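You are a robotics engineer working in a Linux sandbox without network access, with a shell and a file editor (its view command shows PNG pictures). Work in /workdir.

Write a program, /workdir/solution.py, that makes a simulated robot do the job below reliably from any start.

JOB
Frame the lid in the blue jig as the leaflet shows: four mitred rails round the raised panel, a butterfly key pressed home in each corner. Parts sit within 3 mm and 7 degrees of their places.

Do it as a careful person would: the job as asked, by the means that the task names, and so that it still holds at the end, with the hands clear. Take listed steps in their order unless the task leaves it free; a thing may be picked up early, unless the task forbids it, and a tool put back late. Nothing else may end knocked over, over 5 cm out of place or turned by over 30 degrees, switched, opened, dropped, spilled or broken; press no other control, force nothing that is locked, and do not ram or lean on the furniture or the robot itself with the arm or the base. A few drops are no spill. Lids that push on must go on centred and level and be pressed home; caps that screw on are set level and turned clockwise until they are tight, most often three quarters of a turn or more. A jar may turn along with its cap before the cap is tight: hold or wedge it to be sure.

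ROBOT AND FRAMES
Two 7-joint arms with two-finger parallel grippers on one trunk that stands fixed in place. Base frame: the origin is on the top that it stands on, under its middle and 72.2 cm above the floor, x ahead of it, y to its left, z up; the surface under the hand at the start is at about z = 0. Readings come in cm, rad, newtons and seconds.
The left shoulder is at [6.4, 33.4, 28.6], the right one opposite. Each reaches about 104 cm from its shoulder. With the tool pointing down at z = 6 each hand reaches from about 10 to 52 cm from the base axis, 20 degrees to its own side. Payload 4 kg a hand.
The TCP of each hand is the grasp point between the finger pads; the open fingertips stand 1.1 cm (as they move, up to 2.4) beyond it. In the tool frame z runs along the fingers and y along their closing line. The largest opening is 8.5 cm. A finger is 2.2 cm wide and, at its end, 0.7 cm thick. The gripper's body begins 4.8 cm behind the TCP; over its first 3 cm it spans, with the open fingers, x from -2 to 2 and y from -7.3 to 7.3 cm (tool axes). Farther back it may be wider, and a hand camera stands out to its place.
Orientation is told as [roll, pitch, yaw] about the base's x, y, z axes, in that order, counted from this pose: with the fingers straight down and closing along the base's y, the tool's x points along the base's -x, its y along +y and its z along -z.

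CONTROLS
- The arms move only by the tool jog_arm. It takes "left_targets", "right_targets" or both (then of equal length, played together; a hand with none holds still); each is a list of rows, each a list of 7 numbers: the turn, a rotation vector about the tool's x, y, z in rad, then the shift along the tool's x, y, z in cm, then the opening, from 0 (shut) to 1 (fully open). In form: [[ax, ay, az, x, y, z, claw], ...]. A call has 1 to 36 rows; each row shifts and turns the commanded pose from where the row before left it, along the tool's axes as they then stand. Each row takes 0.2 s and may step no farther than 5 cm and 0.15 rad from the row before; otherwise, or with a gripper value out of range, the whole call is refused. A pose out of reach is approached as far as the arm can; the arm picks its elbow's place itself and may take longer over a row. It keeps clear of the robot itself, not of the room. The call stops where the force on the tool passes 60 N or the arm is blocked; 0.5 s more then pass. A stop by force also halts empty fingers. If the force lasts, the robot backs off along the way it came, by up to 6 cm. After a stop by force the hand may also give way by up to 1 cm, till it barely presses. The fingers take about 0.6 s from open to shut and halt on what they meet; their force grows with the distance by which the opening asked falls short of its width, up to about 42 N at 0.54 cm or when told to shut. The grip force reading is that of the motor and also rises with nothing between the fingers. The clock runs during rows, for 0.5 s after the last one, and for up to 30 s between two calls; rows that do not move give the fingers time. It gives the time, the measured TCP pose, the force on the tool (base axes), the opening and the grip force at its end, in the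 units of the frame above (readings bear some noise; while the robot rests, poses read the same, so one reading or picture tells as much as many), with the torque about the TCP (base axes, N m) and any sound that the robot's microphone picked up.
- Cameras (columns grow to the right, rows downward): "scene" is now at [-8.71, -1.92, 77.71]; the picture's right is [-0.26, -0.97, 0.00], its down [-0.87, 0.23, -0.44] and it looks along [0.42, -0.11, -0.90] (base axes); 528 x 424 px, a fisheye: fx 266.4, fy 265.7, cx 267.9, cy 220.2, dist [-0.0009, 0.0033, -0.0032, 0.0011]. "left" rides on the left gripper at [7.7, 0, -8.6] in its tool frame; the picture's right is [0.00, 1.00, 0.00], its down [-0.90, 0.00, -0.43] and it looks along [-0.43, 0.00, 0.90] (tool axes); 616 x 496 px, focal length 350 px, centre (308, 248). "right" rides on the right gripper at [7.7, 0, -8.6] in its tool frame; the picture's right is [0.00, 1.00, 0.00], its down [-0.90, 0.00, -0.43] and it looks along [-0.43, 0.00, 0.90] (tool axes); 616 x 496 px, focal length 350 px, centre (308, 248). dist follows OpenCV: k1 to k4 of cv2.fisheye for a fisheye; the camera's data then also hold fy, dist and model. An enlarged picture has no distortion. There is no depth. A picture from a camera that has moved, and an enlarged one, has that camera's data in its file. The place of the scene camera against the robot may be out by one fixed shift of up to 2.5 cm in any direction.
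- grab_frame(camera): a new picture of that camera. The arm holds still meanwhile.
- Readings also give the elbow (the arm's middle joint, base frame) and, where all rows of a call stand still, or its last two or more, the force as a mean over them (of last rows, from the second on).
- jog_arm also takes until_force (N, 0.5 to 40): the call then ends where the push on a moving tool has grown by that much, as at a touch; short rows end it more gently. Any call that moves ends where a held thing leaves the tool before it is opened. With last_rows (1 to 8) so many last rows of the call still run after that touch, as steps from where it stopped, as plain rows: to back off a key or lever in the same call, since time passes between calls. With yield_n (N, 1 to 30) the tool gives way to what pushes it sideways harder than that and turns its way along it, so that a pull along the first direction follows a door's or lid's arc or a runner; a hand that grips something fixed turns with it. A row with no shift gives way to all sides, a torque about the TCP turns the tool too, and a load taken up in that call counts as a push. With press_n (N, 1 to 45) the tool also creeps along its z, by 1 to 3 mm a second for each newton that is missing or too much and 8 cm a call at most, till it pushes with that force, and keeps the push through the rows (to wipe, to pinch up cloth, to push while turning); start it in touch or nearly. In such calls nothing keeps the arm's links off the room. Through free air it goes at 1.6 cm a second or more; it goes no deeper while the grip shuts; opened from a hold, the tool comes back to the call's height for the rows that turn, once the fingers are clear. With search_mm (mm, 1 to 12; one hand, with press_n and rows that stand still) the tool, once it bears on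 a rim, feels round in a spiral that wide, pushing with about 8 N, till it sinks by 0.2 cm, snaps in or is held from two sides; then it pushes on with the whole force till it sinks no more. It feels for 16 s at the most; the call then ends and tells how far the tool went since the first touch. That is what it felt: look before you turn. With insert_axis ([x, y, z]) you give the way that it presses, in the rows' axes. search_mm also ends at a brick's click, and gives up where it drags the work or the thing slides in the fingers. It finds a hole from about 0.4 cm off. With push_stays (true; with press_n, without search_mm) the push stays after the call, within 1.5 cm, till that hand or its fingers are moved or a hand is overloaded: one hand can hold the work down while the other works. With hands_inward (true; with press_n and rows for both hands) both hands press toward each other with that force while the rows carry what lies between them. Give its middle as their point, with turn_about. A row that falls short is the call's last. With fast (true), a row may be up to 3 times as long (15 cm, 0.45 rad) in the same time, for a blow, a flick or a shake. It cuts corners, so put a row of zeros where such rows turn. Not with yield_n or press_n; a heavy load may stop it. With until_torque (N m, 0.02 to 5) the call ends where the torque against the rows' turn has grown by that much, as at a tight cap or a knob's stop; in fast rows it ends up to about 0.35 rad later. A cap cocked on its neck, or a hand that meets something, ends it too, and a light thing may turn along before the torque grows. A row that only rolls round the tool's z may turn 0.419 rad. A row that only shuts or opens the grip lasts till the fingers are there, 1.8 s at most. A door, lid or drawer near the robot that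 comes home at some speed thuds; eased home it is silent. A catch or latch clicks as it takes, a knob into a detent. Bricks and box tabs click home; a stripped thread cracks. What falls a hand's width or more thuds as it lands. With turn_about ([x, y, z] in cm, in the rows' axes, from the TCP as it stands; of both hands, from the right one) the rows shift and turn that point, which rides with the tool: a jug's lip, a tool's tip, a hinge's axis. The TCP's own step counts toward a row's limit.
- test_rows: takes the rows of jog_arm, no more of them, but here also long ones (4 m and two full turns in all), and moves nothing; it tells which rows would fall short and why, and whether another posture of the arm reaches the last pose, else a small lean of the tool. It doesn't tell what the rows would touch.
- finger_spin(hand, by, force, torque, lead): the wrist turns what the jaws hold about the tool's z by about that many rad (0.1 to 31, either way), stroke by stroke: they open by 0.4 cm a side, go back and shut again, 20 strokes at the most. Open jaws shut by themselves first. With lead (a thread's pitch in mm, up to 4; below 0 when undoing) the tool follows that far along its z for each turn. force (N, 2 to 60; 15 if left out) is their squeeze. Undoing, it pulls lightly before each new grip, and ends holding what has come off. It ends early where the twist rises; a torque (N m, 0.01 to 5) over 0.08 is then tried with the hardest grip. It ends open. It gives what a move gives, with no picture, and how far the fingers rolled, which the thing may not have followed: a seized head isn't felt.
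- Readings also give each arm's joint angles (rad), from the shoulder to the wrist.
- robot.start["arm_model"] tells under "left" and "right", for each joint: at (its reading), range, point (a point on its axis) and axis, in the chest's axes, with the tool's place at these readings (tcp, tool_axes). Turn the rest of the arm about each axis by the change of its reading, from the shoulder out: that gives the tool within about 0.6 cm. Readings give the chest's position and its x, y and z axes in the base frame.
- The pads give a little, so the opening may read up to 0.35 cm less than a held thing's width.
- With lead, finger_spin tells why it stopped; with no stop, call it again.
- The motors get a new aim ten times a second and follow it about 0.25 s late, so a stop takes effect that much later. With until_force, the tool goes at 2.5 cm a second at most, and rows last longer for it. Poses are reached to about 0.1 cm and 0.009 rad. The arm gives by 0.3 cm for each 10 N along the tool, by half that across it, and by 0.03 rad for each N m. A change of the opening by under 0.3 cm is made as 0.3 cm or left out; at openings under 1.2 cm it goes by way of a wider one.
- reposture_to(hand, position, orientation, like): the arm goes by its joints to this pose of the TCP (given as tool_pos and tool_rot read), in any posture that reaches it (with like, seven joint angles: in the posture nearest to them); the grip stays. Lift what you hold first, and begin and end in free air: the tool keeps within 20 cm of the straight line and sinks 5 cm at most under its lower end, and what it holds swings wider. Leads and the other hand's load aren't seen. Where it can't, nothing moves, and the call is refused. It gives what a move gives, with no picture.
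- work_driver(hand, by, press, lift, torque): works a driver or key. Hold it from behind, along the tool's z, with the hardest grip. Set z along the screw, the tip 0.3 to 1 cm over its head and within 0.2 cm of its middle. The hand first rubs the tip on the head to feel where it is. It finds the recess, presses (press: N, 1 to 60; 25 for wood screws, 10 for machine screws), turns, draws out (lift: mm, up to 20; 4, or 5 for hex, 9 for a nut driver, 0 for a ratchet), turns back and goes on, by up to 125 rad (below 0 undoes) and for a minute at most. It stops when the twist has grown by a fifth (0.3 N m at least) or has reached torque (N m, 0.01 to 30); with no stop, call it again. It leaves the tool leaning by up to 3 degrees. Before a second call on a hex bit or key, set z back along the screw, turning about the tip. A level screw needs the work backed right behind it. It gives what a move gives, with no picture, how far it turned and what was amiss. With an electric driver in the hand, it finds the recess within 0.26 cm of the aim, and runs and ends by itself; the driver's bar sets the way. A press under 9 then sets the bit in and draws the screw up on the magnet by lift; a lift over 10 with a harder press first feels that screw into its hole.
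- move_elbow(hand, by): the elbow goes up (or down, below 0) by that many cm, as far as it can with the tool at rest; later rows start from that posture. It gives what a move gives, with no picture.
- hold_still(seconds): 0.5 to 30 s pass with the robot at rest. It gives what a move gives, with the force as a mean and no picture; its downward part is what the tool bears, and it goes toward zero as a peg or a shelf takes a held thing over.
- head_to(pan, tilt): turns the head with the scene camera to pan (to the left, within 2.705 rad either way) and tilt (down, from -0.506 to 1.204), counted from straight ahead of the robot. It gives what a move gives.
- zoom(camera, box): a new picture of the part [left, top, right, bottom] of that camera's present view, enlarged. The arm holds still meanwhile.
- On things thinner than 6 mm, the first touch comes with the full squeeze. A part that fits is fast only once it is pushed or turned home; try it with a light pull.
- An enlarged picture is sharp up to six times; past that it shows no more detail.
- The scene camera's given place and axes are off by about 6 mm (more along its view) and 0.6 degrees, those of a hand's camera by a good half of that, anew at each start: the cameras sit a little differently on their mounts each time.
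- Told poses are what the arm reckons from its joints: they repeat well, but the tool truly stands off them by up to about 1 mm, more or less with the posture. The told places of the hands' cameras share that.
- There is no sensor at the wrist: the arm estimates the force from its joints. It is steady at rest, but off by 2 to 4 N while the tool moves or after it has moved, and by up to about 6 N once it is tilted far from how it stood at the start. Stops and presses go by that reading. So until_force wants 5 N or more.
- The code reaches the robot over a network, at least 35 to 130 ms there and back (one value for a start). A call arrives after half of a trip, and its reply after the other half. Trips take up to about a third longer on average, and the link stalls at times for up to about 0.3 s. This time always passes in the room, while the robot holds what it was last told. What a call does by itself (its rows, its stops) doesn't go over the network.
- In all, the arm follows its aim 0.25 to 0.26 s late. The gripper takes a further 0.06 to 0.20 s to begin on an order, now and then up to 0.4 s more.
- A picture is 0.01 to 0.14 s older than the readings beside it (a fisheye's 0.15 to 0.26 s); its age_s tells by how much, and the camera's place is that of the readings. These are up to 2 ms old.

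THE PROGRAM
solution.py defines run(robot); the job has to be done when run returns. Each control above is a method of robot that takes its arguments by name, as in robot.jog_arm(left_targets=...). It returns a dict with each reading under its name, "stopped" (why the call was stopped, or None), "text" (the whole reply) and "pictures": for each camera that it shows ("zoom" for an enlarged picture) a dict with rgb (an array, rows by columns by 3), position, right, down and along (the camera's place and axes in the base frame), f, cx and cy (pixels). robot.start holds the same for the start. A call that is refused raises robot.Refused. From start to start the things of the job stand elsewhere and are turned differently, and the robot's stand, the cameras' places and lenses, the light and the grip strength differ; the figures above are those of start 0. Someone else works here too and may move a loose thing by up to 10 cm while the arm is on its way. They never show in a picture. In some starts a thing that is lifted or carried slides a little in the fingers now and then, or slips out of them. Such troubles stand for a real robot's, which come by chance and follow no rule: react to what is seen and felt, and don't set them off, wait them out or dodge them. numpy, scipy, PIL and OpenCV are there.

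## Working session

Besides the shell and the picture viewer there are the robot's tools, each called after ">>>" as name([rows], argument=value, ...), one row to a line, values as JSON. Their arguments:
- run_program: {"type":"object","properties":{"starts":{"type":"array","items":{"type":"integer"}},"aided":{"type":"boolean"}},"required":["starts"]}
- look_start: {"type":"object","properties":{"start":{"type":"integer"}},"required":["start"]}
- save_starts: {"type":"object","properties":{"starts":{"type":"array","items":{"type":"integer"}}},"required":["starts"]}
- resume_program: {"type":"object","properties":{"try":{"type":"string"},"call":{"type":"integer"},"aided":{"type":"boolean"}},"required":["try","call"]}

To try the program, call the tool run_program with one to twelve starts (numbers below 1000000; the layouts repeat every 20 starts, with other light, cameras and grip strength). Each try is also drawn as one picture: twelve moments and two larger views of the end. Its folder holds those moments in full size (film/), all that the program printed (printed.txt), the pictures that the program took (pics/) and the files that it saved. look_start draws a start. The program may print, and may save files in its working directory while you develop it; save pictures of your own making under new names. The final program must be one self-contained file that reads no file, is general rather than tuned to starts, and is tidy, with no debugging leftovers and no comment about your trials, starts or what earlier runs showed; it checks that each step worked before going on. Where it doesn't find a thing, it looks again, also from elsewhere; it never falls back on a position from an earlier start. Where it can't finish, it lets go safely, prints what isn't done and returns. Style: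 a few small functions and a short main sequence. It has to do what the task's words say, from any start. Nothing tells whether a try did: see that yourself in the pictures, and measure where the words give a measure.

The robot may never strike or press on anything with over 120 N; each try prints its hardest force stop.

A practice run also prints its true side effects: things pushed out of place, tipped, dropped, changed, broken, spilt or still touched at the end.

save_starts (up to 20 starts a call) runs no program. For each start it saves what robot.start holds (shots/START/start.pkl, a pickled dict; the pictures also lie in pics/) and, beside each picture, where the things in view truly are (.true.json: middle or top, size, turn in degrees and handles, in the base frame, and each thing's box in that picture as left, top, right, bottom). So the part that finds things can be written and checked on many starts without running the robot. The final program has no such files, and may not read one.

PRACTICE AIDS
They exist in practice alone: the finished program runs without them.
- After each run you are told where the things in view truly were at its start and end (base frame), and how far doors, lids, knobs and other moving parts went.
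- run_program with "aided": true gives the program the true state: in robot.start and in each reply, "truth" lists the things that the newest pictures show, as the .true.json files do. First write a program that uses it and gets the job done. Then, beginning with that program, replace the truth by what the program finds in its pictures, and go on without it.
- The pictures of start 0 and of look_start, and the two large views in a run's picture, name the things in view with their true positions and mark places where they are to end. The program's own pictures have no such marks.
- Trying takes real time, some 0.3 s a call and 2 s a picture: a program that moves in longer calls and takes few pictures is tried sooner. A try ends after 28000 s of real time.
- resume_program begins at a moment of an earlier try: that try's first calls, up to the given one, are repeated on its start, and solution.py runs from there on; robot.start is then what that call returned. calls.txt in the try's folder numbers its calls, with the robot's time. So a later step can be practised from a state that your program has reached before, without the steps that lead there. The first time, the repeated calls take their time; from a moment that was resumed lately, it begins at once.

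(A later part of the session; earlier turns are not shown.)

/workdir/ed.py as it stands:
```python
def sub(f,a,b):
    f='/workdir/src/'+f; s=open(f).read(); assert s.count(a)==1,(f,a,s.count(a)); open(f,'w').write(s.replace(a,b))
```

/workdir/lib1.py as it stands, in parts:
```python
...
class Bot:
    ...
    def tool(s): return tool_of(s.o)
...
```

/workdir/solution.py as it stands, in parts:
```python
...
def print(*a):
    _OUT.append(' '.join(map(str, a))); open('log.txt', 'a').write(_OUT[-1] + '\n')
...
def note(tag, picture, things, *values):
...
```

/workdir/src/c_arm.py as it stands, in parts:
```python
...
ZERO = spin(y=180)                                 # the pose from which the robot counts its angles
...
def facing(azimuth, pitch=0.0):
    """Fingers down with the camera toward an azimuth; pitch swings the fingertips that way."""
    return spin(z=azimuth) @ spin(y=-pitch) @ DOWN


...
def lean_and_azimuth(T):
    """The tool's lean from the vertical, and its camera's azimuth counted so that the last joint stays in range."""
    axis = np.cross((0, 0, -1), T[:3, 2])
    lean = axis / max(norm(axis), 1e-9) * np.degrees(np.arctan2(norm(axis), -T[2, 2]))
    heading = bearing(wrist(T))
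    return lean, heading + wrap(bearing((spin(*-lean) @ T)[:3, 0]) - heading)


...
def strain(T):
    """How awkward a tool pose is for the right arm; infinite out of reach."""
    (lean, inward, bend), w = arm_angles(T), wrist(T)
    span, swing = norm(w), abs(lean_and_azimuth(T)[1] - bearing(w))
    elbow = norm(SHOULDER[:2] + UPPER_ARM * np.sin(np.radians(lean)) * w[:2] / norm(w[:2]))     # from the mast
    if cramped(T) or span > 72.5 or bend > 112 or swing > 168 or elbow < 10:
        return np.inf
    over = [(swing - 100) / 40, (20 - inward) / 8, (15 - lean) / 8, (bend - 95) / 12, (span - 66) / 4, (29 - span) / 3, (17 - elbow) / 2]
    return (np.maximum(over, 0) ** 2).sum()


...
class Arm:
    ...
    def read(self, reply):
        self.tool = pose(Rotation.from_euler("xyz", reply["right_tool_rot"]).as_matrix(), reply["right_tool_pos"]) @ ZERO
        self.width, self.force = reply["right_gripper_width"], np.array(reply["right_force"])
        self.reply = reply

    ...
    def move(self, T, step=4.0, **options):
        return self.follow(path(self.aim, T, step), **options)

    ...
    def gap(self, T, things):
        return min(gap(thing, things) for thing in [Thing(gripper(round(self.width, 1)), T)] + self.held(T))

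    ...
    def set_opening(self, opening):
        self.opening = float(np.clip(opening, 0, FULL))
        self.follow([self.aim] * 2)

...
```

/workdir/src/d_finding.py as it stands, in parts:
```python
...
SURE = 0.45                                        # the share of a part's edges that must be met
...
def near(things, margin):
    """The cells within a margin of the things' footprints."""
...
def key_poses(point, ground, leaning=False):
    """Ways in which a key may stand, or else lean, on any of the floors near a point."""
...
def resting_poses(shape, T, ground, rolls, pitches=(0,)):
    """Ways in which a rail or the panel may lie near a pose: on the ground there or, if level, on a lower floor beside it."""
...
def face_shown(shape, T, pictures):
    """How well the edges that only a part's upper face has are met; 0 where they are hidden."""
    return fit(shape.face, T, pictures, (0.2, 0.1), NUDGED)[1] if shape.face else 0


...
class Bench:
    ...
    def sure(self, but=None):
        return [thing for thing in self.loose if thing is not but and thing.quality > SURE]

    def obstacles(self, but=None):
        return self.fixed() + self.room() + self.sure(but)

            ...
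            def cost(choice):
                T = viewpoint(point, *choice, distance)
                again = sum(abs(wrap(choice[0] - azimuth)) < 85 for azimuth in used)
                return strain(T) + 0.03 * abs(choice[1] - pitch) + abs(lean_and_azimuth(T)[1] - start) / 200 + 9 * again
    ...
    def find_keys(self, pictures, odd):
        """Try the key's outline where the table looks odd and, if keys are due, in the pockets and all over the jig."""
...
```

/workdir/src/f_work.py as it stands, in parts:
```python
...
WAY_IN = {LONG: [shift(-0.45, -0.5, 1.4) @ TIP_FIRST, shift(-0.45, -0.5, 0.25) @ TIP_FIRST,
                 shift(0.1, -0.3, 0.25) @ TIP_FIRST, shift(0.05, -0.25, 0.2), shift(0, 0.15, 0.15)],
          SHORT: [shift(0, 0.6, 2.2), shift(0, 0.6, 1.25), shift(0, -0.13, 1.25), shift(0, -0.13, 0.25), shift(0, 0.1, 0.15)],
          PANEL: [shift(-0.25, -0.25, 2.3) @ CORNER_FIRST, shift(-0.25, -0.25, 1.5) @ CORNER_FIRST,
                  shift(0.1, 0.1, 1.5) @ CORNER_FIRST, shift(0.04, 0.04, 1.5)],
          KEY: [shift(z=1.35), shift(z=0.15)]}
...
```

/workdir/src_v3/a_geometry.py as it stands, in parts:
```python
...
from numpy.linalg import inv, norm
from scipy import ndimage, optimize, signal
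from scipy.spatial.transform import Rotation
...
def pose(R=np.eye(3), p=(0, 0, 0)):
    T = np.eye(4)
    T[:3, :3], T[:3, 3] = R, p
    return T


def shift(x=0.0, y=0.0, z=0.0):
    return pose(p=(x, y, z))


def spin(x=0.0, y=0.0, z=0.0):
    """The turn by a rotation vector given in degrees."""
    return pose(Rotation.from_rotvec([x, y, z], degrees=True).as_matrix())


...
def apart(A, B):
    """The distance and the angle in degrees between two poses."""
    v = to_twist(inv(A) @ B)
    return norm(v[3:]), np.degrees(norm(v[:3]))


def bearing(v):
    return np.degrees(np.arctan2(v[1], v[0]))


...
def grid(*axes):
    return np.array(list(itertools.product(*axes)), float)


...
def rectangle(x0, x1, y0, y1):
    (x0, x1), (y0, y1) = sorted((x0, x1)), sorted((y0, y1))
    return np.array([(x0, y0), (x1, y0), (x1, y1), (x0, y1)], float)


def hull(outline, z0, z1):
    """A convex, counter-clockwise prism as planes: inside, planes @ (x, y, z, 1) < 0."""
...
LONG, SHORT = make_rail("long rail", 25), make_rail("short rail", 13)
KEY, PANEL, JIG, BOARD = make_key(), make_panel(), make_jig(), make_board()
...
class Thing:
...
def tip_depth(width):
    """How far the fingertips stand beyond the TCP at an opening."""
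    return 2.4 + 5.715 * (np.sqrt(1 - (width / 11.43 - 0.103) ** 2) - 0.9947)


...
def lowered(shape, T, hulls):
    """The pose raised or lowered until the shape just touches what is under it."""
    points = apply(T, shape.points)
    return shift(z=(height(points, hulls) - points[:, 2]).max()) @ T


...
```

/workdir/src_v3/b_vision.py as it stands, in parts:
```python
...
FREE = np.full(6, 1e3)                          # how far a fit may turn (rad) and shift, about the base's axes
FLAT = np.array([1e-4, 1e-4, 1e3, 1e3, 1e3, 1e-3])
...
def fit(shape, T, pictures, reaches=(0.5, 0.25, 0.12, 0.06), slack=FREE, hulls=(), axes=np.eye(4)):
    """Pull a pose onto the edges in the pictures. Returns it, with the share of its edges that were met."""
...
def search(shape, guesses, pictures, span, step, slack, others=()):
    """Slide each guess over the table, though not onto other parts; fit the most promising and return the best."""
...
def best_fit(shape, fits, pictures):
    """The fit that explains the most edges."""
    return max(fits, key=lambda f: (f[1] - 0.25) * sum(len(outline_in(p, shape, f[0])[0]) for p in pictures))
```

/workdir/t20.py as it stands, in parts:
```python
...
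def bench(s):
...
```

```bash
cd /workdir && cat src/[a-y]_*.py | sed -n 900,1300p
```

```text
# ---------------------------------------------------------------- choosing a grip

Grip = collections.namedtuple("Grip", "cost tool width opening up across offset pitch")     # tool: its pose in the part's frame
PITCHES = (0, 10, -10, 20, -20, 32, -32, 45, -45)
STUB = 4.5                                         # how near its end a part is held to be turned over
STEEP = 70                                         # how steeply it then hangs as its far end comes down


def overturned(part):
    return part.shape is not KEY and bool(part.T[2, 2] < -0.7)


def near_end(part):
    return part.shape.half[0] - STUB - 0.8


def holds(part, up):
    """The closing axis, the width, the fingertips' height over the middle and the cost of each way to hold a part."""
    shape = part.shape
    if shape is not KEY and up == 1:
        return [(2, 2 * shape.half[2], 0.2, 0)]
    if shape is PANEL and up == 2 and not overturned(part):
        return [(1, 5.7, -0.95, 0), (1, 4.3, 0.5, 8)]
    low = 0.25 - shape.half[up]
    levels = [(0.15, 0)] if shape is KEY and up == 2 else [(low, 0), (0.0, 6)]
    return [(axis, 2 * shape.half[axis], *level) for axis in range(3) if axis != up and shape.half[axis] < 3 for level in levels]


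def stations(part):
    """Where along a part to hold it, and at what cost. Off its middle toward the camera, that sees its end."""
    best, step, counts = {LONG: (4, 1, (-4, -2, -1, 0, 1, 2)), SHORT: (0, 1, range(-2, 3)),
                          PANEL: (1.5, 1, (-4, -2, -1, 0, 1, 2)), KEY: (0, 0.4, range(-3, 4))}[part.shape]
    return [(best + step * n, n * n / 4) for n in counts] + [(near_end(part), -10)] * overturned(part)


def grips(part, obstacles):
    """All ways of taking a part from above that leave the fingers room."""
    up = np.abs(part.T[2, :3]).argmax()
    z = np.eye(3)[up] * np.sign(part.T[2, up])
    for hold, side, (offset, off_centre), pitch in itertools.product(holds(part, up), (1, -1), stations(part), PITCHES):
        across, width, level, cost = hold
        y = np.eye(3)[across] * side
        tips = shift(offset, 0, level + 1.1 * abs(np.sin(np.radians(pitch))))
        tool = pose(np.c_[np.cross(y, z), y, z]) @ tips @ facing(0, pitch) @ shift(z=-tip_depth(width))
        cost += strain(part.T @ tool) + off_centre + (pitch / 10) ** 2 * (up == 2 and offset != near_end(part))
        for extra, penalty in ((1.6, 0), (1.0, 0.3), (0.6, 1.5)) if cost < np.inf else ():
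            hands = (Thing(gripper(round(w, 1)), part.T @ tool) for w in (width + extra, width))
            if all(gap(hand, obstacles) > 0.1 for hand in hands):
                yield Grip(cost + penalty, tool, width, width + extra, up, across, offset, pitch)
                break


def parking_places(bench, part, azimuth):
    """The best few places on the board for a part that lies along an azimuth, each with its cost."""
    spots = apply(bench.board.T, grid(np.arange(-36, 37, 3), np.arange(-12, 13, 3), [1.2]))
    others = solids([thing for thing in bench.fixed()[1:] + bench.room() + bench.loose if thing is not part])
    along = [spots + apply(spin(z=azimuth), (x, 0, 0)) for x in np.linspace(-1, 1, 7) * part.shape.half[0]]
    room = np.min([clearance(points, others) for points in along], 0) - part.shape.half[1]
    overhang = np.max([clearance(points - (0, 0, 1.8), solids([bench.board])) for points in along], 0).clip(0)
    awkward = abs(norm((spots - SHOULDER)[:, :2], axis=1) - 48) + 2 * (30 - norm(spots, axis=1)).clip(0)
    costs = (norm(spots - part.at, axis=1) + awkward + 10 * overhang) / 10 + (6 - room).clip(0) + 10 * (1 - room).clip(0)
    return [(costs[i], shift(*spots[i]) @ spin(z=azimuth)) for i in np.argsort(costs)[:4]]


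def turns(part, grip):
    """Tool poses in a parking place that bring a part nearer to standing as it should, each with its cost."""
    yield 60, facing(0, grip.pitch)
    if part.shape is KEY and 2 not in (grip.up, grip.across) and grip.pitch < -15:
        yield 20, facing(0, 62)
    if part.shape is not KEY and grip.across == 2:
        yield 20, spin(x=-42 * grip.tool[2, 1]) @ facing(0, grip.pitch)
    if overturned(part) and grip.offset == near_end(part) and grip.pitch < -30:
        yield 20, shift(0.85 * part.shape.half[0]) @ facing(0, grip.pitch + 180 - STEEP)


def goals(bench, part, grip, places):
    """Where a grip can bring a part: into a slot, else into a better attitude, else to a roomier place."""
    ready = part.shape is bench.next_shape() and grip.up == 2 and grip.across == (part.shape is not KEY)
    for i, alike in itertools.product(bench.free_slots(part.shape) if ready else (), part.shape.alike):
        goal = bench.place(part.shape, i) @ alike
        if (goal @ grip.tool)[2, 2] < 0:
            yield 0, goal, i
    for cost, turn in turns(part, grip):
        turned = lowered(part.shape, turn @ inv(pose(grip.tool[:3, :3])), [])
        yield from ((cost + extra, shift(z=-1.2) @ place @ turned, None) for extra, place in places)


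def plan(bench, part):
    """The best grip on a part, the pose to bring it to, and the slot's number if that is one; no grip where none fits."""
    obstacles = bench.obstacles(part)
    places = [place for azimuth in range(0, 360, 30) for place in parking_places(bench, part, azimuth)]
    chance = np.random.default_rng(len(bench.tried))
    whim = 3 * max(0, bench.tries(part) - 1)       # try something else where it went wrong before
    options = [(grip.cost + cost + strain(goal @ grip.tool) + whim * chance.random(), grip, goal, slot)
               for rank, grip in enumerate(sorted(grips(part, obstacles), key=lambda grip: grip.cost))
               for cost, goal, slot in goals(bench, part, grip, places if rank < 60 else [])]
    for cost, grip, goal, slot in sorted(options, key=lambda option: option[0]):
        if slot is None:
            goal = lowered(part.shape, goal, solids(bench.fixed()))
        raised = shift(z=0 if slot is None else WAY_IN[part.shape][-1][2, 3] + 0.2)
        hand = Thing(gripper(round(grip.width + 0.6, 1)), raised @ goal @ grip.tool)
        if cost < np.inf and gap(hand, obstacles) > 0.1:
            return grip, goal, slot
    return None, None, None


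def way_out(bench, part):
    """The short slide that gives a part the most room."""
    others, chance = [thing for thing in bench.obstacles(part) if thing is not bench.board], np.random.default_rng(len(bench.tried))
    room = lambda slide: sum(gap(Thing(part.shape, shift(*f * slide[:2], 0.8) @ part.T), others) for f in (0.2, 0.5, 1))
    slides = [apply(spin(z=angle), (3, 0, 0)) for angle in range(0, 360, 30)]
    return shift(*max(slides, key=lambda slide: room(slide) + 0.1 * chance.random()))


# ---------------------------------------------------------------- picking and placing

ROUNDS = 70
TIP_FIRST = shift(12.5, 1.8) @ spin(z=8) @ shift(-12.5, -1.8)
CORNER_FIRST = shift(8.85, 2.85, -1.4) @ spin(-3.5, 2.5) @ shift(-8.85, -2.85, 1.4)
WAY_IN = {LONG: [shift(-0.45, -0.5, 1.4) @ TIP_FIRST, shift(-0.45, -0.5, 0.25) @ TIP_FIRST,
                 shift(0.1, -0.3, 0.25) @ TIP_FIRST, shift(0.05, -0.25, 0.2), shift(0, 0.15, 0.15)],
          SHORT: [shift(0, 0.6, 2.2), shift(0, 0.6, 1.25), shift(0, -0.13, 1.25), shift(0, -0.13, 0.25), shift(0, 0.1, 0.15)],
          PANEL: [shift(-0.25, -0.25, 2.3) @ CORNER_FIRST, shift(-0.25, -0.25, 1.5) @ CORNER_FIRST,
                  shift(0.1, 0.1, 1.5) @ CORNER_FIRST, shift(0.04, 0.04, 1.5)],
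          KEY: [shift(z=1.35), shift(z=0.15)]}


def close_up(arm, thing):
    return arm.picture(thing.at, 2.5 if thing.shape is KEY else 1)


def pick(arm, bench, part, grip):
    """Take a part, after a last look at whether it still lies there, and note how it sits in the jaws."""
    shape = part.shape
    arm.set_opening(grip.opening)
    if not bench.travel(shift(z=3.5) @ part.T @ grip.tool):
        raise Failed(f"the {shape.name} is out of reach")
    picture = close_up(arm, part)
    T, quality = fit(shape, part.T, [picture], (0.4, 0.2, 0.1), FLAT)
    note("pick", picture, [Thing(shape, T)], quality, apart(T, part.T))
    bench.loose.remove(part)
    if quality < 0.35 or (T[2, 2] > 0.7 and 0 < face_shown(shape, T, [picture]) < 0.4):
        raise Failed(f"the {shape.name} has moved")
    arm.move(T @ grip.tool @ shift(z=-2.5))
    if not arm.move(T @ grip.tool, 0.5, until_force=10):
        raise Failed(f"the fingers met something beside the {shape.name}")
    arm.set_opening(0)
    note("grip", None, [], arm.width, grip.width, arm.reply["right_grasp_force"], np.array(arm.reply["right_joint angles"]))
    if abs(arm.width - grip.width) > 0.4:
        raise Failed(f"the {shape.name} wasn't gripped")
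    held = inv(grip.tool)
    held[[0, 2], 3] = (inv(arm.tool) @ T)[[0, 2], 3]
    if shape is KEY:
        picture = close_up(arm, part)
        T, quality = fit(KEY, arm.tool @ held, [picture], (0.3, 0.15, 0.08), NUDGED)
        note("held", picture, [Thing(shape, T)], quality, to_twist(inv(arm.tool) @ T @ inv(held)))
        held = inv(arm.tool) @ T
    arm.load = Thing(shape, held)


def measure_load(arm, picture):
    """Find how the load sits in the jaws now: it may have slid down, and a long one may have tipped."""
    shape, picture.cover, expected = arm.load.shape, [], arm.tool @ arm.load.T
    tips, axes = arm.tool @ shift(z=1.8), facing(bearing(arm.tool[:3, 1]) + 90)
    end_shows = shape.face and picture.shows(apply(expected, shape.face.points)).mean() > 0.25
    slack, tilts = (SLIDING, [0]) if shape is KEY else (HELD if end_shows else TIPPING, [0, -6, 6, -14, 14, -24, 24])
    guesses = [shift(z=-drop) @ tips @ spin(y=tilt) @ inv(tips) @ expected for drop, tilt in grid([0, 0.4, 0.8], tilts)]
    T, quality = best_fit(shape, [fit(shape, G, [picture], (0.4, 0.2, 0.1), slack, axes=axes) for G in guesses], [picture])
    note("load", picture, [Thing(shape, T)], quality, to_twist(inv(arm.tool) @ T @ inv(arm.load.T)))
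    if quality < 0.3:
        raise Failed(f"the {shape.name} can't be made out in the jaws")
    arm.load.T, picture.cover = inv(arm.tool) @ T, shape.placed(T)


def measure_place(bench, shape, slot, picture):
    """The pose of a slot as a picture shows it, or None if it isn't where it was."""
    if shape is KEY:
        place, quality = fit(POCKET, bench.place(shape, slot), [picture], (0.25, 0.12, 0.06), NUDGED)
        note("place", picture, [Thing(POCKET, place)], quality, to_twist(inv(bench.place(shape, slot)) @ place))
    else:
        T, quality = fit(JIG, bench.jig.T, [picture], (0.5, 0.25, 0.12), NUDGED, solids(bench.fixed()[2:]))
        place = T @ SLOTS[shape][slot]
        note("place", picture, [Thing(JIG, T)], quality, to_twist(inv(bench.place(shape, slot)) @ place))
    return place if quality > 0.4 else None


def check_load(arm):
    if arm.width < 0.8 or "left the tool" in (arm.reply["stopped"] or ""):
        raise Failed(f"the {arm.load.shape.name} slipped out")


def carry(arm, bench, T):
    """Bring the load to a pose, and look at it there."""
    arrived = bench.travel(T @ inv(arm.load.T))
    check_load(arm)
    if not arrived:
        raise Failed(f"the {arm.load.shape.name} didn't arrive")
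    picture = close_up(arm, Thing(arm.load.shape, shift(z=-1.5) @ T))
    measure_load(arm, picture)
    return picture


def line_up(arm, bench, slot):
    """Bring the load over its slot. Returns the slot's pose as it is seen from there."""
    shape = arm.load.shape
    for _ in range(2):
        picture = carry(arm, bench, bench.place(shape, slot) @ shift(z=2.2) @ WAY_IN[shape][0])
        place = measure_place(bench, shape, slot, picture)
        if place is not None:
            return place
        bench.survey()
    raise Failed(f"the place of the {shape.name} wasn't seen")


def lead_in(arm, bench, place):
    """Lead the load into its place and down by feel. Returns whether it went in."""
    shape = arm.load.shape
    tool = lambda step: place @ step @ inv(arm.load.T)
    above = lambda: apply(arm.tool, arm.load.at)[2] - place[2, 3]
    arm.move(tool(WAY_IN[shape][0]), 0.5, until_force=10)
    check_load(arm)
    measure_load(arm, close_up(arm, arm.held(arm.tool)[0]))
    for i, step in enumerate(WAY_IN[shape]):
        done = arm.move(tool(step), 0.25, until_force=8)
        note("step", None, [], done, to_twist(inv(place) @ arm.tool @ arm.load.T), arm.force)
        check_load(arm)
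        if i >= 2:                                 # from here on the jig guides the part lengthwise
            place = place @ shift(np.clip(apply(inv(place @ step) @ arm.tool, arm.load.at)[0], -0.25, 0.25))
    if not done and shape in (PANEL, KEY):
        arm.follow([arm.aim] * 3, press_n=12, search_mm=3)
        note("search", None, [], to_twist(inv(place) @ arm.tool @ arm.load.T), arm.force)
    arm.move(shift(z=-0.45 - above()) @ arm.aim, 0.15, until_force=6)
    fingers = gap(Thing(gripper(round(arm.width, 1)), arm.tool), bench.fixed())
    note("floor", None, [], to_twist(inv(place) @ arm.tool @ arm.load.T), arm.force, fingers)
    return above() < 0.55 or (shape is PANEL and fingers < 0.2)


def seat(arm, bench, goal, slot):
    """Put the load into its slot and let go. Returns the slot's pose."""
    arm.load.T = arm.load.T @ inv(goal) @ bench.place(arm.load.shape, slot)
    for _ in range(2):
        place = line_up(arm, bench, slot)
        if lead_in(arm, bench, place):
            let_go(arm)
            return place
        note("TROUBLE not in", None, [], arm.load.shape.name)
    raise Failed(f"the {arm.load.shape.name} didn't go in")


def touch(arm, bench, point, force):
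    """Press on a point with the shut fingers. Returns the tool's pose at which they were expected to meet it."""
    arm.set_opening(0)
    tools = [shift(*point) @ facing(azimuth, pitch) @ shift(z=-tip_depth(0)) for azimuth, pitch in grid(range(0, 360, 30), (0, 10, 20))]
    T = min(tools, key=lambda T: strain(T) + 20 * (1 + T[2, 2]) + apart(T, arm.aim)[1] / 90 + 50 * (arm.gap(T, bench.room()) < 0.5))
    T = shift(z=point[2] - gap(Thing(gripper(0), T), [])) @ T
    if not bench.travel(shift(z=2) @ T):
        raise Failed("a place to press on is out of reach")
    if not arm.move(shift(z=-0.7) @ T, 0.25, until_force=6):
        arm.follow([arm.aim] * 6, press_n=force)
    arm.aim = arm.tool
    return T


def press(arm, bench, shape, place):
    """Press a part home. Returns whether its top stands where it should."""
    T = touch(arm, bench, place[:3, 3] + (0, 0, shape.half[2]), 35 if shape is KEY else 15)
    proud = arm.tool[2, 3] - T[2, 3]
    note("press", None, [], proud, arm.force)
    arm.move(shift(z=3) @ T)
    return -0.7 < proud < 0.28


def drag(arm, bench, part):
    """Draw a part that can't be gripped into the open, with the fingertips on its top."""
    slide = way_out(bench, part)
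    touch(arm, bench, np.r_[part.at[:2], height(part.at[None], solids([part]))], 8)
    arm.move(slide @ arm.aim, 0.3, press_n=8)
    note("drag", None, [], slide[:2, 3], arm.force)
    arm.move(shift(z=4) @ arm.tool)
    bench.loose.clear()


def looks_seated(arm, bench, shape, slot):
    arm.set_opening(FULL)
    arm.move(shift(z=5) @ arm.aim)
    return bench.sits(shape, slot, [arm.picture()])


def let_go(arm):
    arm.set_opening(arm.width + 1.0)
    arm.load = None
    arm.move(arm.aim @ shift(z=-3), 1)


def lay_down(arm):
    """Lead the jaws back and down in an arc: a load that stands on its far end swivels in them till it lies flat."""
    lean, azimuth = lean_and_azimuth(arm.aim)
    pads, length = shift(z=tip_depth(arm.width) - 0.8), 2 * arm.load.shape.half[0] - STUB
    arc = lambda angle: length * np.array([-1.25 * np.cos(np.radians(angle)), 0, np.sin(np.radians(angle))])
    start = shift(*(arm.aim @ pads)[:3, 3]) @ spin(z=azimuth)
    arm.follow([start @ shift(*arc(STEEP * f) - arc(STEEP)) @ facing(0, 20 + f * (norm(lean) - 20)) @ inv(pads)
                for f in np.linspace(1, 0.2, 36)])
    note("laid", None, [], arm.tool[:3, 3], arm.force, arm.width)
    arm.move(shift(z=-6) @ arm.aim, 0.25, until_force=10)
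    note("laid", None, [], arm.tool[:3, 3], arm.force, arm.width)


def park(arm, bench, goal):
    """Set the load down on the board."""
    carry(arm, bench, shift(z=2.5) @ goal)
    arm.move(shift(z=-0.5) @ goal @ inv(arm.load.T), 0.25, until_force=6)
    note("park", None, [], to_twist(inv(goal) @ arm.tool @ arm.load.T), arm.force)
    bench.loose += arm.held(arm.tool)
    if arm.load.shape is not KEY and abs(goal[2, 0]) > 0.8:
        lay_down(arm)
        bench.loose.clear()
    let_go(arm)


def make_safe(arm, bench):
    """After a trouble: set down what is still held, and get the fingers clear."""
    if arm.load and arm.width > 0.8:
        part = arm.held(arm.tool)[0]
        place = parking_places(bench, part, bearing(part.T[:3, 0]))[0][1]
        goal = shift(*place[:3, 3] - part.at) @ part.T
        bench.travel(shift(z=2) @ lowered(part.shape, goal, solids(bench.fixed())) @ inv(arm.load.T))
        arm.move(shift(z=-4) @ arm.aim, 0.25, until_force=6)
    let_go(arm)


def fit_one(arm, bench):
    """Bring one of the parts that are due into the jig or a step nearer to it, or take off what lies in their way."""
    in_the_way = lambda thing: thing.shape is not KEY and gap(thing, [Thing(JIG, shift(z=2) @ bench.jig.T)]) < 0
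    wanted = lambda thing: thing.shape is bench.next_shape() or (bench.free_slots(thing.shape) and in_the_way(thing))
    urgency = lambda thing: thing.quality + 0.6 * in_the_way(thing) - 0.15 * bench.tries(thing)
    part, slot = bench.examine(max(filter(wanted, bench.loose), key=urgency))
    if part is None or not wanted(part):
        return
    shape = part.shape
    if slot is None:
        grip, goal, slot = plan(bench, part)
        if grip is None:
            return drag(arm, bench, part)
        note("plan", None, [], grip[2:], slot)
        pick(arm, bench, part, grip)
        if slot is None:
            return park(arm, bench, goal)
        place = seat(arm, bench, goal, slot)
    else:
        place = bench.place(shape, slot)
    if not (press(arm, bench, shape, place) if shape in (PANEL, KEY) else looks_seated(arm, bench, shape, slot)):
        raise Failed(f"the {shape.name} doesn't sit right")
    bench.seated.append((shape, slot))


def advance(arm, bench):
    """Take the next step. Returns whether the lid has been seen to be complete."""
    arm.set_opening(FULL)
    shape = bench.next_shape()
    if shape is None:
        bench.inspect()
        return bench.next_shape() is None
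    if any(thing.shape is shape for thing in bench.loose):
        fit_one(arm, bench)
    else:
        bench.survey()
    return False


def work(robot, arm, bench):
    """Go on step by step; after a step that failed, look at everything anew."""
    for _ in range(ROUNDS):
        try:
            if advance(arm, bench):
                return True
        except (Failed, robot.Refused) as trouble:
            print("Trying again:", trouble)
            make_safe(arm, bench)
            bench.loose.clear()
    return False


def run(robot):
    arm = Arm(robot)
    bench, done = Bench(arm), False
    try:
        fold_left_arm(robot)
        done = work(robot, arm, bench)
    except (Failed, robot.Refused) as trouble:
        print("Stopped:", trouble)
    let_go(arm)
    arm.move(shift(z=6) @ arm.aim)
    missing = ", ".join(shape.name for shape in SLOTS for _ in bench.free_slots(shape))
    print("The lid is framed." if done else f"Not done: {missing or 'the last look at the frame'}")
```

```bash
cd /workdir && cp -r src src_v4 && cat ed.py && python - <<'E'
from ed import sub
sub('a_geometry.py', "from scipy import ndimage, optimize, signal", "from scipy import ndimage")
sub('c_arm.py', """    span, swing = norm(w), abs(lean_and_azimuth(T)[1] - bearing(w))""", """    span, roll = norm(w), abs(lean_and_azimuth(T)[1] - bearing(w))""")
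sub('c_arm.py', "bend > 112 or swing > 168", "bend > 112 or roll > 168")
sub('c_arm.py', """    over = [(swing - 100) / 40, (20 - inward) / 8, (15 - lean) / 8, (bend - 95) / 12, (span - 66) / 4, (29 - span) / 3, (17 - elbow) / 2]""",
"""    over = [(roll - 100) / 40, (20 - inward) / 8, (15 - lean) / 8, (bend - 95) / 12,
            (span - 66) / 4, (29 - span) / 3, (17 - elbow) / 2]""")
E
grep -n "optimize\|signal" src/*; python -m pyflakes --version; python -m flake8 --version; python -m pylint --version; python -m black --version
cat src/[a-y]_*.py | grep -v '^\s*note(' > /tmp/final.py; awk 'length>120{print FILENAME": "FNR": "length}' /tmp/final.py | wc -l;  awk 'length>120{print FNR": "length": "$0}' /tmp/final.py
```

```text
def sub(f,a,b):
    f='/workdir/src/'+f; s=open(f).read(); assert s.count(a)==1,(f,a,s.count(a)); open(f,'w').write(s.replace(a,b))
26
155: 123:         hulls += [hull(rectangle(e * x, c * x, b * y, d * y), 0, 0.9), hull(rectangle(a * x, c * x, f * y, d * y), 0, 0.9)]
382: 123:             terms.append((miss, clear, np.hstack([-turn @ R, -J[:, 3:] @ R] + [J * (k == i) for k in range(len(things))])))
494: 123:     return [shift(*(a + (b - a) * f)) @ spin(*(lean0 + (lean1 - lean0) * f)) @ facing(azimuth0 + (azimuth1 - azimuth0) * f)
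533: 121:         self.tool = pose(Rotation.from_euler("xyz", reply["right_tool_rot"]).as_matrix(), reply["right_tool_pos"]) @ ZERO
613: 121: TINTS = np.array([(1, -1.6, 0.6), (-1, 0, 1), (0.4, 0.4, 0.2)]).T     # from a colour's logarithm to red, blue and bright
639: 128:     turned = (cv2.warpAffine(kernel, cv2.getRotationMatrix2D((reach, reach), yaw, 1), kernel.shape) for yaw in range(0, 360, 4))
657: 127:     tilts = [turn for a in (range(15, 90, 15) if leaning else [90]) for turn in (spin(x=a), spin(y=a), spin(x=90) @ spin(z=a))]
664: 126:     """Ways in which a rail or the panel may lie near a pose: on the ground there or, if level, on a lower floor beside it."""
669: 122:         poses += [lowered(shape, P, ground)] if len(pitches) > 1 else [shift(z=z) @ lowered(shape, P, []) for z in floors]
695: 130:         fits = [search(KEY, key_poses(T[:3, 3], ground, leaning), pictures, 2.4, 0.12, FREE, others) for leaning in (False, True)]
697: 128:         fits = [search(shape, resting_poses(shape, T, ground, [roll]), pictures, 2.4, 0.25, FLAT) for roll in (0, 180, 90, -90)]
701: 124:     face_up = [(T, quality) for T, quality in fits if T[2, 2] > 0.7 and min(quality, face_shown(shape, T, pictures)) > SURE]
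758: 123:             for azimuth, T in itertools.islice((entry for entry in poses if self.arm.gap(entry[1], self.room()) > 1.5), 4):
812: 127:         odd = np.nan_to_num(odd).clip(0, 0.3) * ~(away | near([self.jig], 1.5) | near(self.sure(), 1.8) | near(self.room(), 3))
818: 125:         red, pine = (red - np.nanmedian(red) - 0.06) * 25, np.minimum(self.grey[1] - blue - 0.08, bright - self.grey[2]) * 20
858: 127:                 self.loose = [thing for thing in self.loose if thing.shape is not KEY or norm(thing.at - key.at) > 1.3] + [key]
871: 124:         """Measure a loose part from close by. Returns it, if it is there, and the slot in which it already lies, if any."""
897: 128: Grip = collections.namedtuple("Grip", "cost tool width opening up across offset pitch")     # tool: its pose in the part's frame
920: 129:     return [(axis, 2 * shape.half[axis], *level) for axis in range(3) if axis != up and shape.half[axis] < 3 for level in levels]
955: 121:     costs = (norm(spots - part.at, axis=1) + awkward + 10 * overhang) / 10 + (6 - room).clip(0) + 10 * (1 - room).clip(0)
983: 122:     """The best grip on a part, the pose to bring it to, and the slot's number if that is one; no grip where none fits."""
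1003: 132:     others, chance = [thing for thing in bench.obstacles(part) if thing is not bench.board], np.random.default_rng(len(bench.tried))
1016: 126:           SHORT: [shift(0, 0.6, 2.2), shift(0, 0.6, 1.25), shift(0, -0.13, 1.25), shift(0, -0.13, 0.25), shift(0, 0.1, 0.15)],
1059: 123:     T, quality = best_fit(shape, [fit(shape, G, [picture], (0.4, 0.2, 0.1), slack, axes=axes) for G in guesses], [picture])
1137: 136:     tools = [shift(*point) @ facing(azimuth, pitch) @ shift(z=-tip_depth(0)) for azimuth, pitch in grid(range(0, 360, 30), (0, 10, 20))]
1138: 132:     T = min(tools, key=lambda T: strain(T) + 20 * (1 + T[2, 2]) + apart(T, arm.aim)[1] / 90 + 50 * (arm.gap(T, bench.room()) < 0.5))
python3.13: No module named pyflakes
python3.13: No module named flake8
python3.13: No module named pylint
python3.13: No module named black
```

```bash
cd /workdir && python - <<'E'
from ed import sub
A,B,C,D,E,F='a_geometry.py','b_vision.py','c_arm.py','d_finding.py','e_planning.py','f_work.py'
sub(A,"""        hulls += [hull(rectangle(e * x, c * x, b * y, d * y), 0, 0.9), hull(rectangle(a * x, c * x, f * y, d * y), 0, 0.9)]""",
"""        hulls += [hull(rectangle(x0 * x, c * x, y0 * y, d * y), 0, 0.9) for x0, y0 in ((e, b), (a, f))]""")
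sub(B,"""            terms.append((miss, clear, np.hstack([-turn @ R, -J[:, 3:] @ R] + [J * (k == i) for k in range(len(things))])))""",
"""            columns = [-turn @ R, -J[:, 3:] @ R] + [J * (k == i) for k in range(len(things))]
            terms.append((miss, clear, np.hstack(columns)))""")
sub(C,"""    return [shift(*(a + (b - a) * f)) @ spin(*(lean0 + (lean1 - lean0) * f)) @ facing(azimuth0 + (azimuth1 - azimuth0) * f)
            for f in np.arange(1, n + 1) / n]""",
"""    return [shift(*(a + (b - a) * f)) @ spin(*(lean0 + (lean1 - lean0) * f))
            @ facing(azimuth0 + (azimuth1 - azimuth0) * f) for f in np.arange(1, n + 1) / n]""")
sub(C,"""        self.tool = pose(Rotation.from_euler("xyz", reply["right_tool_rot"]).as_matrix(), reply["right_tool_pos"]) @ ZERO""",
"""        turn = Rotation.from_euler("xyz", reply["right_tool_rot"]).as_matrix()
        self.tool = pose(turn, reply["right_tool_pos"]) @ ZERO""")
sub(D,"""TINTS = np.array([(1, -1.6, 0.6), (-1, 0, 1), (0.4, 0.4, 0.2)]).T     # from a colour's logarithm to red, blue and bright""",
"""TINTS = np.array([(1, -1.6, 0.6), (-1, 0, 1), (0.4, 0.4, 0.2)]).T     # a colour's logarithm to red, blue and bright""")
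sub(D,"""    turned = (cv2.warpAffine(kernel, cv2.getRotationMatrix2D((reach, reach), yaw, 1), kernel.shape) for yaw in range(0, 360, 4))
""","""    turned = (cv2.warpAffine(kernel, cv2.getRotationMatrix2D((reach, reach), yaw, 1), kernel.shape)
              for yaw in range(0, 360, 4))
""")
sub(D,"""    tilts = [turn for a in (range(15, 90, 15) if leaning else [90]) for turn in (spin(x=a), spin(y=a), spin(x=90) @ spin(z=a))]""",
"""    angles = range(15, 90, 15) if leaning else [90]
    tilts = [turn for a in angles for turn in (spin(x=a), spin(y=a), spin(x=90) @ spin(z=a))]""")
sub(D,'''"""Ways in which a rail or the panel may lie near a pose: on the ground there or, if level, on a lower floor beside it."""''',
'''"""Ways in which a rail or the panel may lie near a pose: on the ground there or, if level, on a floor beside it."""''')
sub(D,"""        poses += [lowered(shape, P, ground)] if len(pitches) > 1 else [shift(z=z) @ lowered(shape, P, []) for z in floors]""",
"""        if len(pitches) > 1:
            poses.append(lowered(shape, P, ground))
        else:
            poses += [shift(z=z) @ lowered(shape, P, []) for z in floors]""")
sub(D,"""        fits = [search(KEY, key_poses(T[:3, 3], ground, leaning), pictures, 2.4, 0.12, FREE, others) for leaning in (False, True)]""",
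"""        fits = [search(KEY, key_poses(T[:3, 3], ground, leaning), pictures, 2.4, 0.12, FREE, others)
                for leaning in (False, True)]""")
sub(D,"""        fits = [search(shape, resting_poses(shape, T, ground, [roll]), pictures, 2.4, 0.25, FLAT) for roll in (0, 180, 90, -90)]""",
"""        fits = [search(shape, resting_poses(shape, T, ground, [roll]), pictures, 2.4, 0.25, FLAT)
                for roll in (0, 180, 90, -90)]""")
sub(D,"""    face_up = [(T, quality) for T, quality in fits if T[2, 2] > 0.7 and min(quality, face_shown(shape, T, pictures)) > SURE]""",
"""    face_up = [(T, quality) for T, quality in fits
               if T[2, 2] > 0.7 and min(quality, face_shown(shape, T, pictures)) > SURE]""")
sub(D,"""            for azimuth, T in itertools.islice((entry for entry in poses if self.arm.gap(entry[1], self.room()) > 1.5), 4):""",
"""            clear = ((azimuth, T) for azimuth, T in poses if self.arm.gap(T, self.room()) > 1.5)
            for azimuth, T in itertools.islice(clear, 4):""")
sub(D,"""        odd = np.nan_to_num(odd).clip(0, 0.3) * ~(away | near([self.jig], 1.5) | near(self.sure(), 1.8) | near(self.room(), 3))
        self.find_keys(pictures, odd)""",
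"""        known = away | near([self.jig], 1.5) | near(self.sure(), 1.8) | near(self.room(), 3)
        self.find_keys(pictures, np.nan_to_num(odd).clip(0, 0.3) * ~known)""")
sub(D,"""        red, pine = (red - np.nanmedian(red) - 0.06) * 25, np.minimum(self.grey[1] - blue - 0.08, bright - self.grey[2]) * 20""",
"""        red = (red - np.nanmedian(red) - 0.06) * 25
        pine = np.minimum(self.grey[1] - blue - 0.08, bright - self.grey[2]) * 20""")
sub(D,"""                self.loose = [thing for thing in self.loose if thing.shape is not KEY or norm(thing.at - key.at) > 1.3] + [key]""",
"""                self.loose = [thing for thing in self.loose if thing.shape is not KEY or norm(thing.at - key.at) > 1.3]
                self.loose.append(key)""")
sub(D,'''"""Measure a loose part from close by. Returns it, if it is there, and the slot in which it already lies, if any."""''',
'''"""Measure a loose part from close by. Returns it, if it is there, and the slot that it lies in, if any."""''')
sub(E,"""Grip = collections.namedtuple("Grip", "cost tool width opening up across offset pitch")     # tool: its pose in the part's frame""",
"""Grip = collections.namedtuple("Grip", "cost tool width opening up across offset pitch")     # in the part's frame""")
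sub(E,"""    return [(axis, 2 * shape.half[axis], *level) for axis in range(3) if axis != up and shape.half[axis] < 3 for level in levels]""",
"""    axes = [axis for axis in range(3) if axis != up and shape.half[axis] < 3]
    return [(axis, 2 * shape.half[axis], *level) for axis in axes for level in levels]""")
sub(E,"""    costs = (norm(spots - part.at, axis=1) + awkward + 10 * overhang) / 10 + (6 - room).clip(0) + 10 * (1 - room).clip(0)""",
"""    crowded = (6 - room).clip(0) + 10 * (1 - room).clip(0)
    costs = (norm(spots - part.at, axis=1) + awkward) / 10 + overhang + crowded""")
sub(E,'''"""The best grip on a part, the pose to bring it to, and the slot's number if that is one; no grip where none fits."""''',
'''"""The best grip on a part, if any fits, the pose to bring it to, and the slot's number if that is one."""''')
sub(E,"""    others, chance = [thing for thing in bench.obstacles(part) if thing is not bench.board], np.random.default_rng(len(bench.tried))
    room = lambda slide: sum(gap(Thing(part.shape, shift(*f * slide[:2], 0.8) @ part.T), others) for f in (0.2, 0.5, 1))
""","""    def room(slide):
        return sum(gap(Thing(part.shape, shift(*f * slide[:2], 0.8) @ part.T), others) for f in (0.2, 0.5, 1))
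    others = [thing for thing in bench.obstacles(part) if thing is not bench.board]
    chance = np.random.default_rng(len(bench.tried))
""")
sub(F,"""          SHORT: [shift(0, 0.6, 2.2), shift(0, 0.6, 1.25), shift(0, -0.13, 1.25), shift(0, -0.13, 0.25), shift(0, 0.1, 0.15)],""",
"""          SHORT: [shift(0, 0.6, 2.2), shift(0, 0.6, 1.25), shift(0, -0.13, 1.25), shift(0, -0.13, 0.25),
                  shift(0, 0.1, 0.15)],""")
sub(F,"""    T, quality = best_fit(shape, [fit(shape, G, [picture], (0.4, 0.2, 0.1), slack, axes=axes) for G in guesses], [picture])""",
"""    fits = [fit(shape, guess, [picture], (0.4, 0.2, 0.1), slack, axes=axes) for guess in guesses]
    T, quality = best_fit(shape, fits, [picture])""")
sub(F,"""    arm.set_opening(0)
    tools = [shift(*point) @ facing(azimuth, pitch) @ shift(z=-tip_depth(0)) for azimuth, pitch in grid(range(0, 360, 30), (0, 10, 20))]
    T = min(tools, key=lambda T: strain(T) + 20 * (1 + T[2, 2]) + apart(T, arm.aim)[1] / 90 + 50 * (arm.gap(T, bench.room()) < 0.5))
""","""    def cost(T):
        return strain(T) + 20 * (1 + T[2, 2]) + apart(T, arm.aim)[1] / 90 + 50 * (arm.gap(T, bench.room()) < 0.5)
    arm.set_opening(0)
    attitudes = grid(range(0, 360, 30), (0, 10, 20))
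    T = min((shift(*point) @ facing(*attitude) @ shift(z=-tip_depth(0)) for attitude in attitudes), key=cost)
""")
sub(F,"""    for i, step in enumerate(WAY_IN[shape]):
        done = arm.move(tool(step), 0.25, until_force=8)""","""    for i, step in enumerate(WAY_IN[shape]):
        done = arm.move(tool(step), 0.25, until_force=8)""")
E
cat > final.sh <<'E'
#!/bin/bash
cd /workdir; cat src/[a-y]_*.py | grep -v '^\s*note(' > solution.py
E
chmod +x final.sh; ./final.sh; awk 'length>120{print FNR": "length": "$0}' solution.py; python - <<'E'
import ast,collections,re
src=open('/workdir/solution.py').read(); t=ast.parse(src)
names=collections.Counter(n.id for n in ast.walk(t) if isinstance(n,ast.Name) and isinstance(n.ctx,ast.Load))
attrs=collections.Counter(n.attr for n in ast.walk(t) if isinstance(n,ast.Attribute) and isinstance(n.ctx,ast.Load))
for n in ast.walk(t):
    if isinstance(n,(ast.FunctionDef,ast.ClassDef)) and not names[n.name] and not attrs[n.name]: print('unused def',n.name)
    if isinstance(n,ast.FunctionDef):
        st={m.id for m in ast.walk(n) if isinstance(m,ast.Name) and isinstance(m.ctx,ast.Store)}|{a.arg for a in n.args.args}
        ld={m.id for m in ast.walk(n) if isinstance(m,ast.Name) and isinstance(m.ctx,ast.Load)}
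        u=st-ld-{'_'}
        if u: print('unused local',n.name,u)
    if isinstance(n,(ast.Import,ast.ImportFrom)):
        for a in n.names:
            if not names[a.asname or a.name]: print('unused import',a.name)
    if isinstance(n,ast.Attribute) and isinstance(n.ctx,ast.Store) and not attrs[n.attr]: print('unused attr',n.attr)
for n in t.body:
    if isinstance(n,ast.Assign):
        for m in ast.walk(n):
            if isinstance(m,ast.Name) and isinstance(m.ctx,ast.Store) and not names[m.id]: print('unused global',m.id)
print(len(src.splitlines()), re.findall(r'note|open\(|pickle|truth',src))
E
python -c "import solution"
```

```text
unused def __init__
unused def __init__
unused def __init__
unused def __init__
unused def __init__
unused attr force
1293 ['note', 'note']
```

```bash
cd /workdir && grep -n "note\|\.force\|force=" solution.py; grep -n "^#\|  # " solution.py
```

```text
536:        self.width, self.force = reply["right_gripper_width"], np.array(reply["right_force"])
779:        """Look the table over, each time from other places, and note where everything is."""
1045:    """Take a part, after a last look at whether it still lies there, and note how it sits in the jaws."""
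1056:    if not arm.move(T @ grip.tool, 0.5, until_force=10):
1127:    arm.move(tool(WAY_IN[shape][0]), 0.5, until_force=10)
1131:        done = arm.move(tool(step), 0.25, until_force=8)
1137:    arm.move(shift(z=-0.45 - above()) @ arm.aim, 0.15, until_force=6)
1163:    if not arm.move(shift(z=-0.7) @ T, 0.25, until_force=6):
1206:    arm.move(shift(z=-6) @ arm.aim, 0.25, until_force=10)
1212:    arm.move(shift(z=-0.5) @ goal @ inv(arm.load.T), 0.25, until_force=6)
1227:        arm.move(shift(z=-4) @ arm.aim, 0.25, until_force=6)
16:# ---------------------------------------------------------------- poses
65:# ---------------------------------------------------------------- shapes
252:# ---------------------------------------------------------------- pictures and edge fitting
339:FREE = np.full(6, 1e3)                          # how far a fit may turn (rad) and shift, about the base's axes
342:HELD = np.array([1e-3, 1e3, 1e-3, 1e3, 0.05, 1e3])      # with y along the closing line
429:# ---------------------------------------------------------------- the arm
432:DOWN = spin(x=180)                                 # fingers down, camera toward +x
433:ZERO = spin(y=180)                                 # the pose from which the robot counts its angles
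435:FULL = 8.5                                         # the widest opening
482:    elbow = norm(SHOULDER[:2] + UPPER_ARM * np.sin(np.radians(lean)) * w[:2] / norm(w[:2]))     # from the mast
529:        self.load = None                           # the part in the jaws, with its pose in the tool frame
576:        self.aim = self.tool                       # rows are relative, so small errors would add up
611:# ---------------------------------------------------------------- finding things on the table
613:SURVEY = [(53, -43, -45), (36, -23, -45), (25, -10, 135), (40, -27, 135)]     # x, y and azimuth
614:SURE = 0.45                                        # the share of a part's edges that must be met
615:TINTS = np.array([(1, -1.6, 0.6), (-1, 0, 1), (0.4, 0.4, 0.2)]).T     # a colour's logarithm to red, blue and bright
714:    if shape in (LONG, SHORT):                     # only its notches tell a rail from an overturned one
725:        self.tried = []                            # where parts have been looked at
894:        if small:                                  # the panel's grain may pass for a key's edges
908:# ---------------------------------------------------------------- choosing a grip
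910:Grip = collections.namedtuple("Grip", "cost tool width opening up across offset pitch")     # in the part's frame
912:STUB = 4.5                                         # how near its end a part is held to be turned over
913:STEEP = 70                                         # how steeply it then hangs as its far end comes down
1002:    whim = 3 * max(0, bench.tries(part) - 1)       # try something else where it went wrong before
1026:# ---------------------------------------------------------------- picking and placing
1133:        if i >= 2:                                 # from here on the jig guides the part lengthwise
```

```bash
cd /workdir && python - <<'E'
from ed import sub
C,F='c_arm.py','f_work.py'
sub(C,"""        self.width, self.force = reply["right_gripper_width"], np.array(reply["right_force"])
        self.reply = reply""","""        self.width, self.reply = reply["right_gripper_width"], reply""")
sub(F,"""        except (Failed, robot.Refused) as trouble:
            print("Trying again:", trouble)""","""        except (Failed, ValueError, robot.Refused) as trouble:
            print("Trying again:", trouble)""")
sub(F,"""    except (Failed, robot.Refused) as trouble:
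        print("Stopped:", trouble)""","""    except (Failed, ValueError, robot.Refused) as trouble:
        print("Stopped:", trouble)""")
E
echo '
Arm.force = property(lambda self: np.array(self.reply["right_force"]))' >> exp/debug.py
./final.sh; python -c "import solution"; cp solution.py final_v1.py; md5sum solution.py
```

```text
2a5070b3c47990d4ae5d3bfd6bacb79f  solution.py
```

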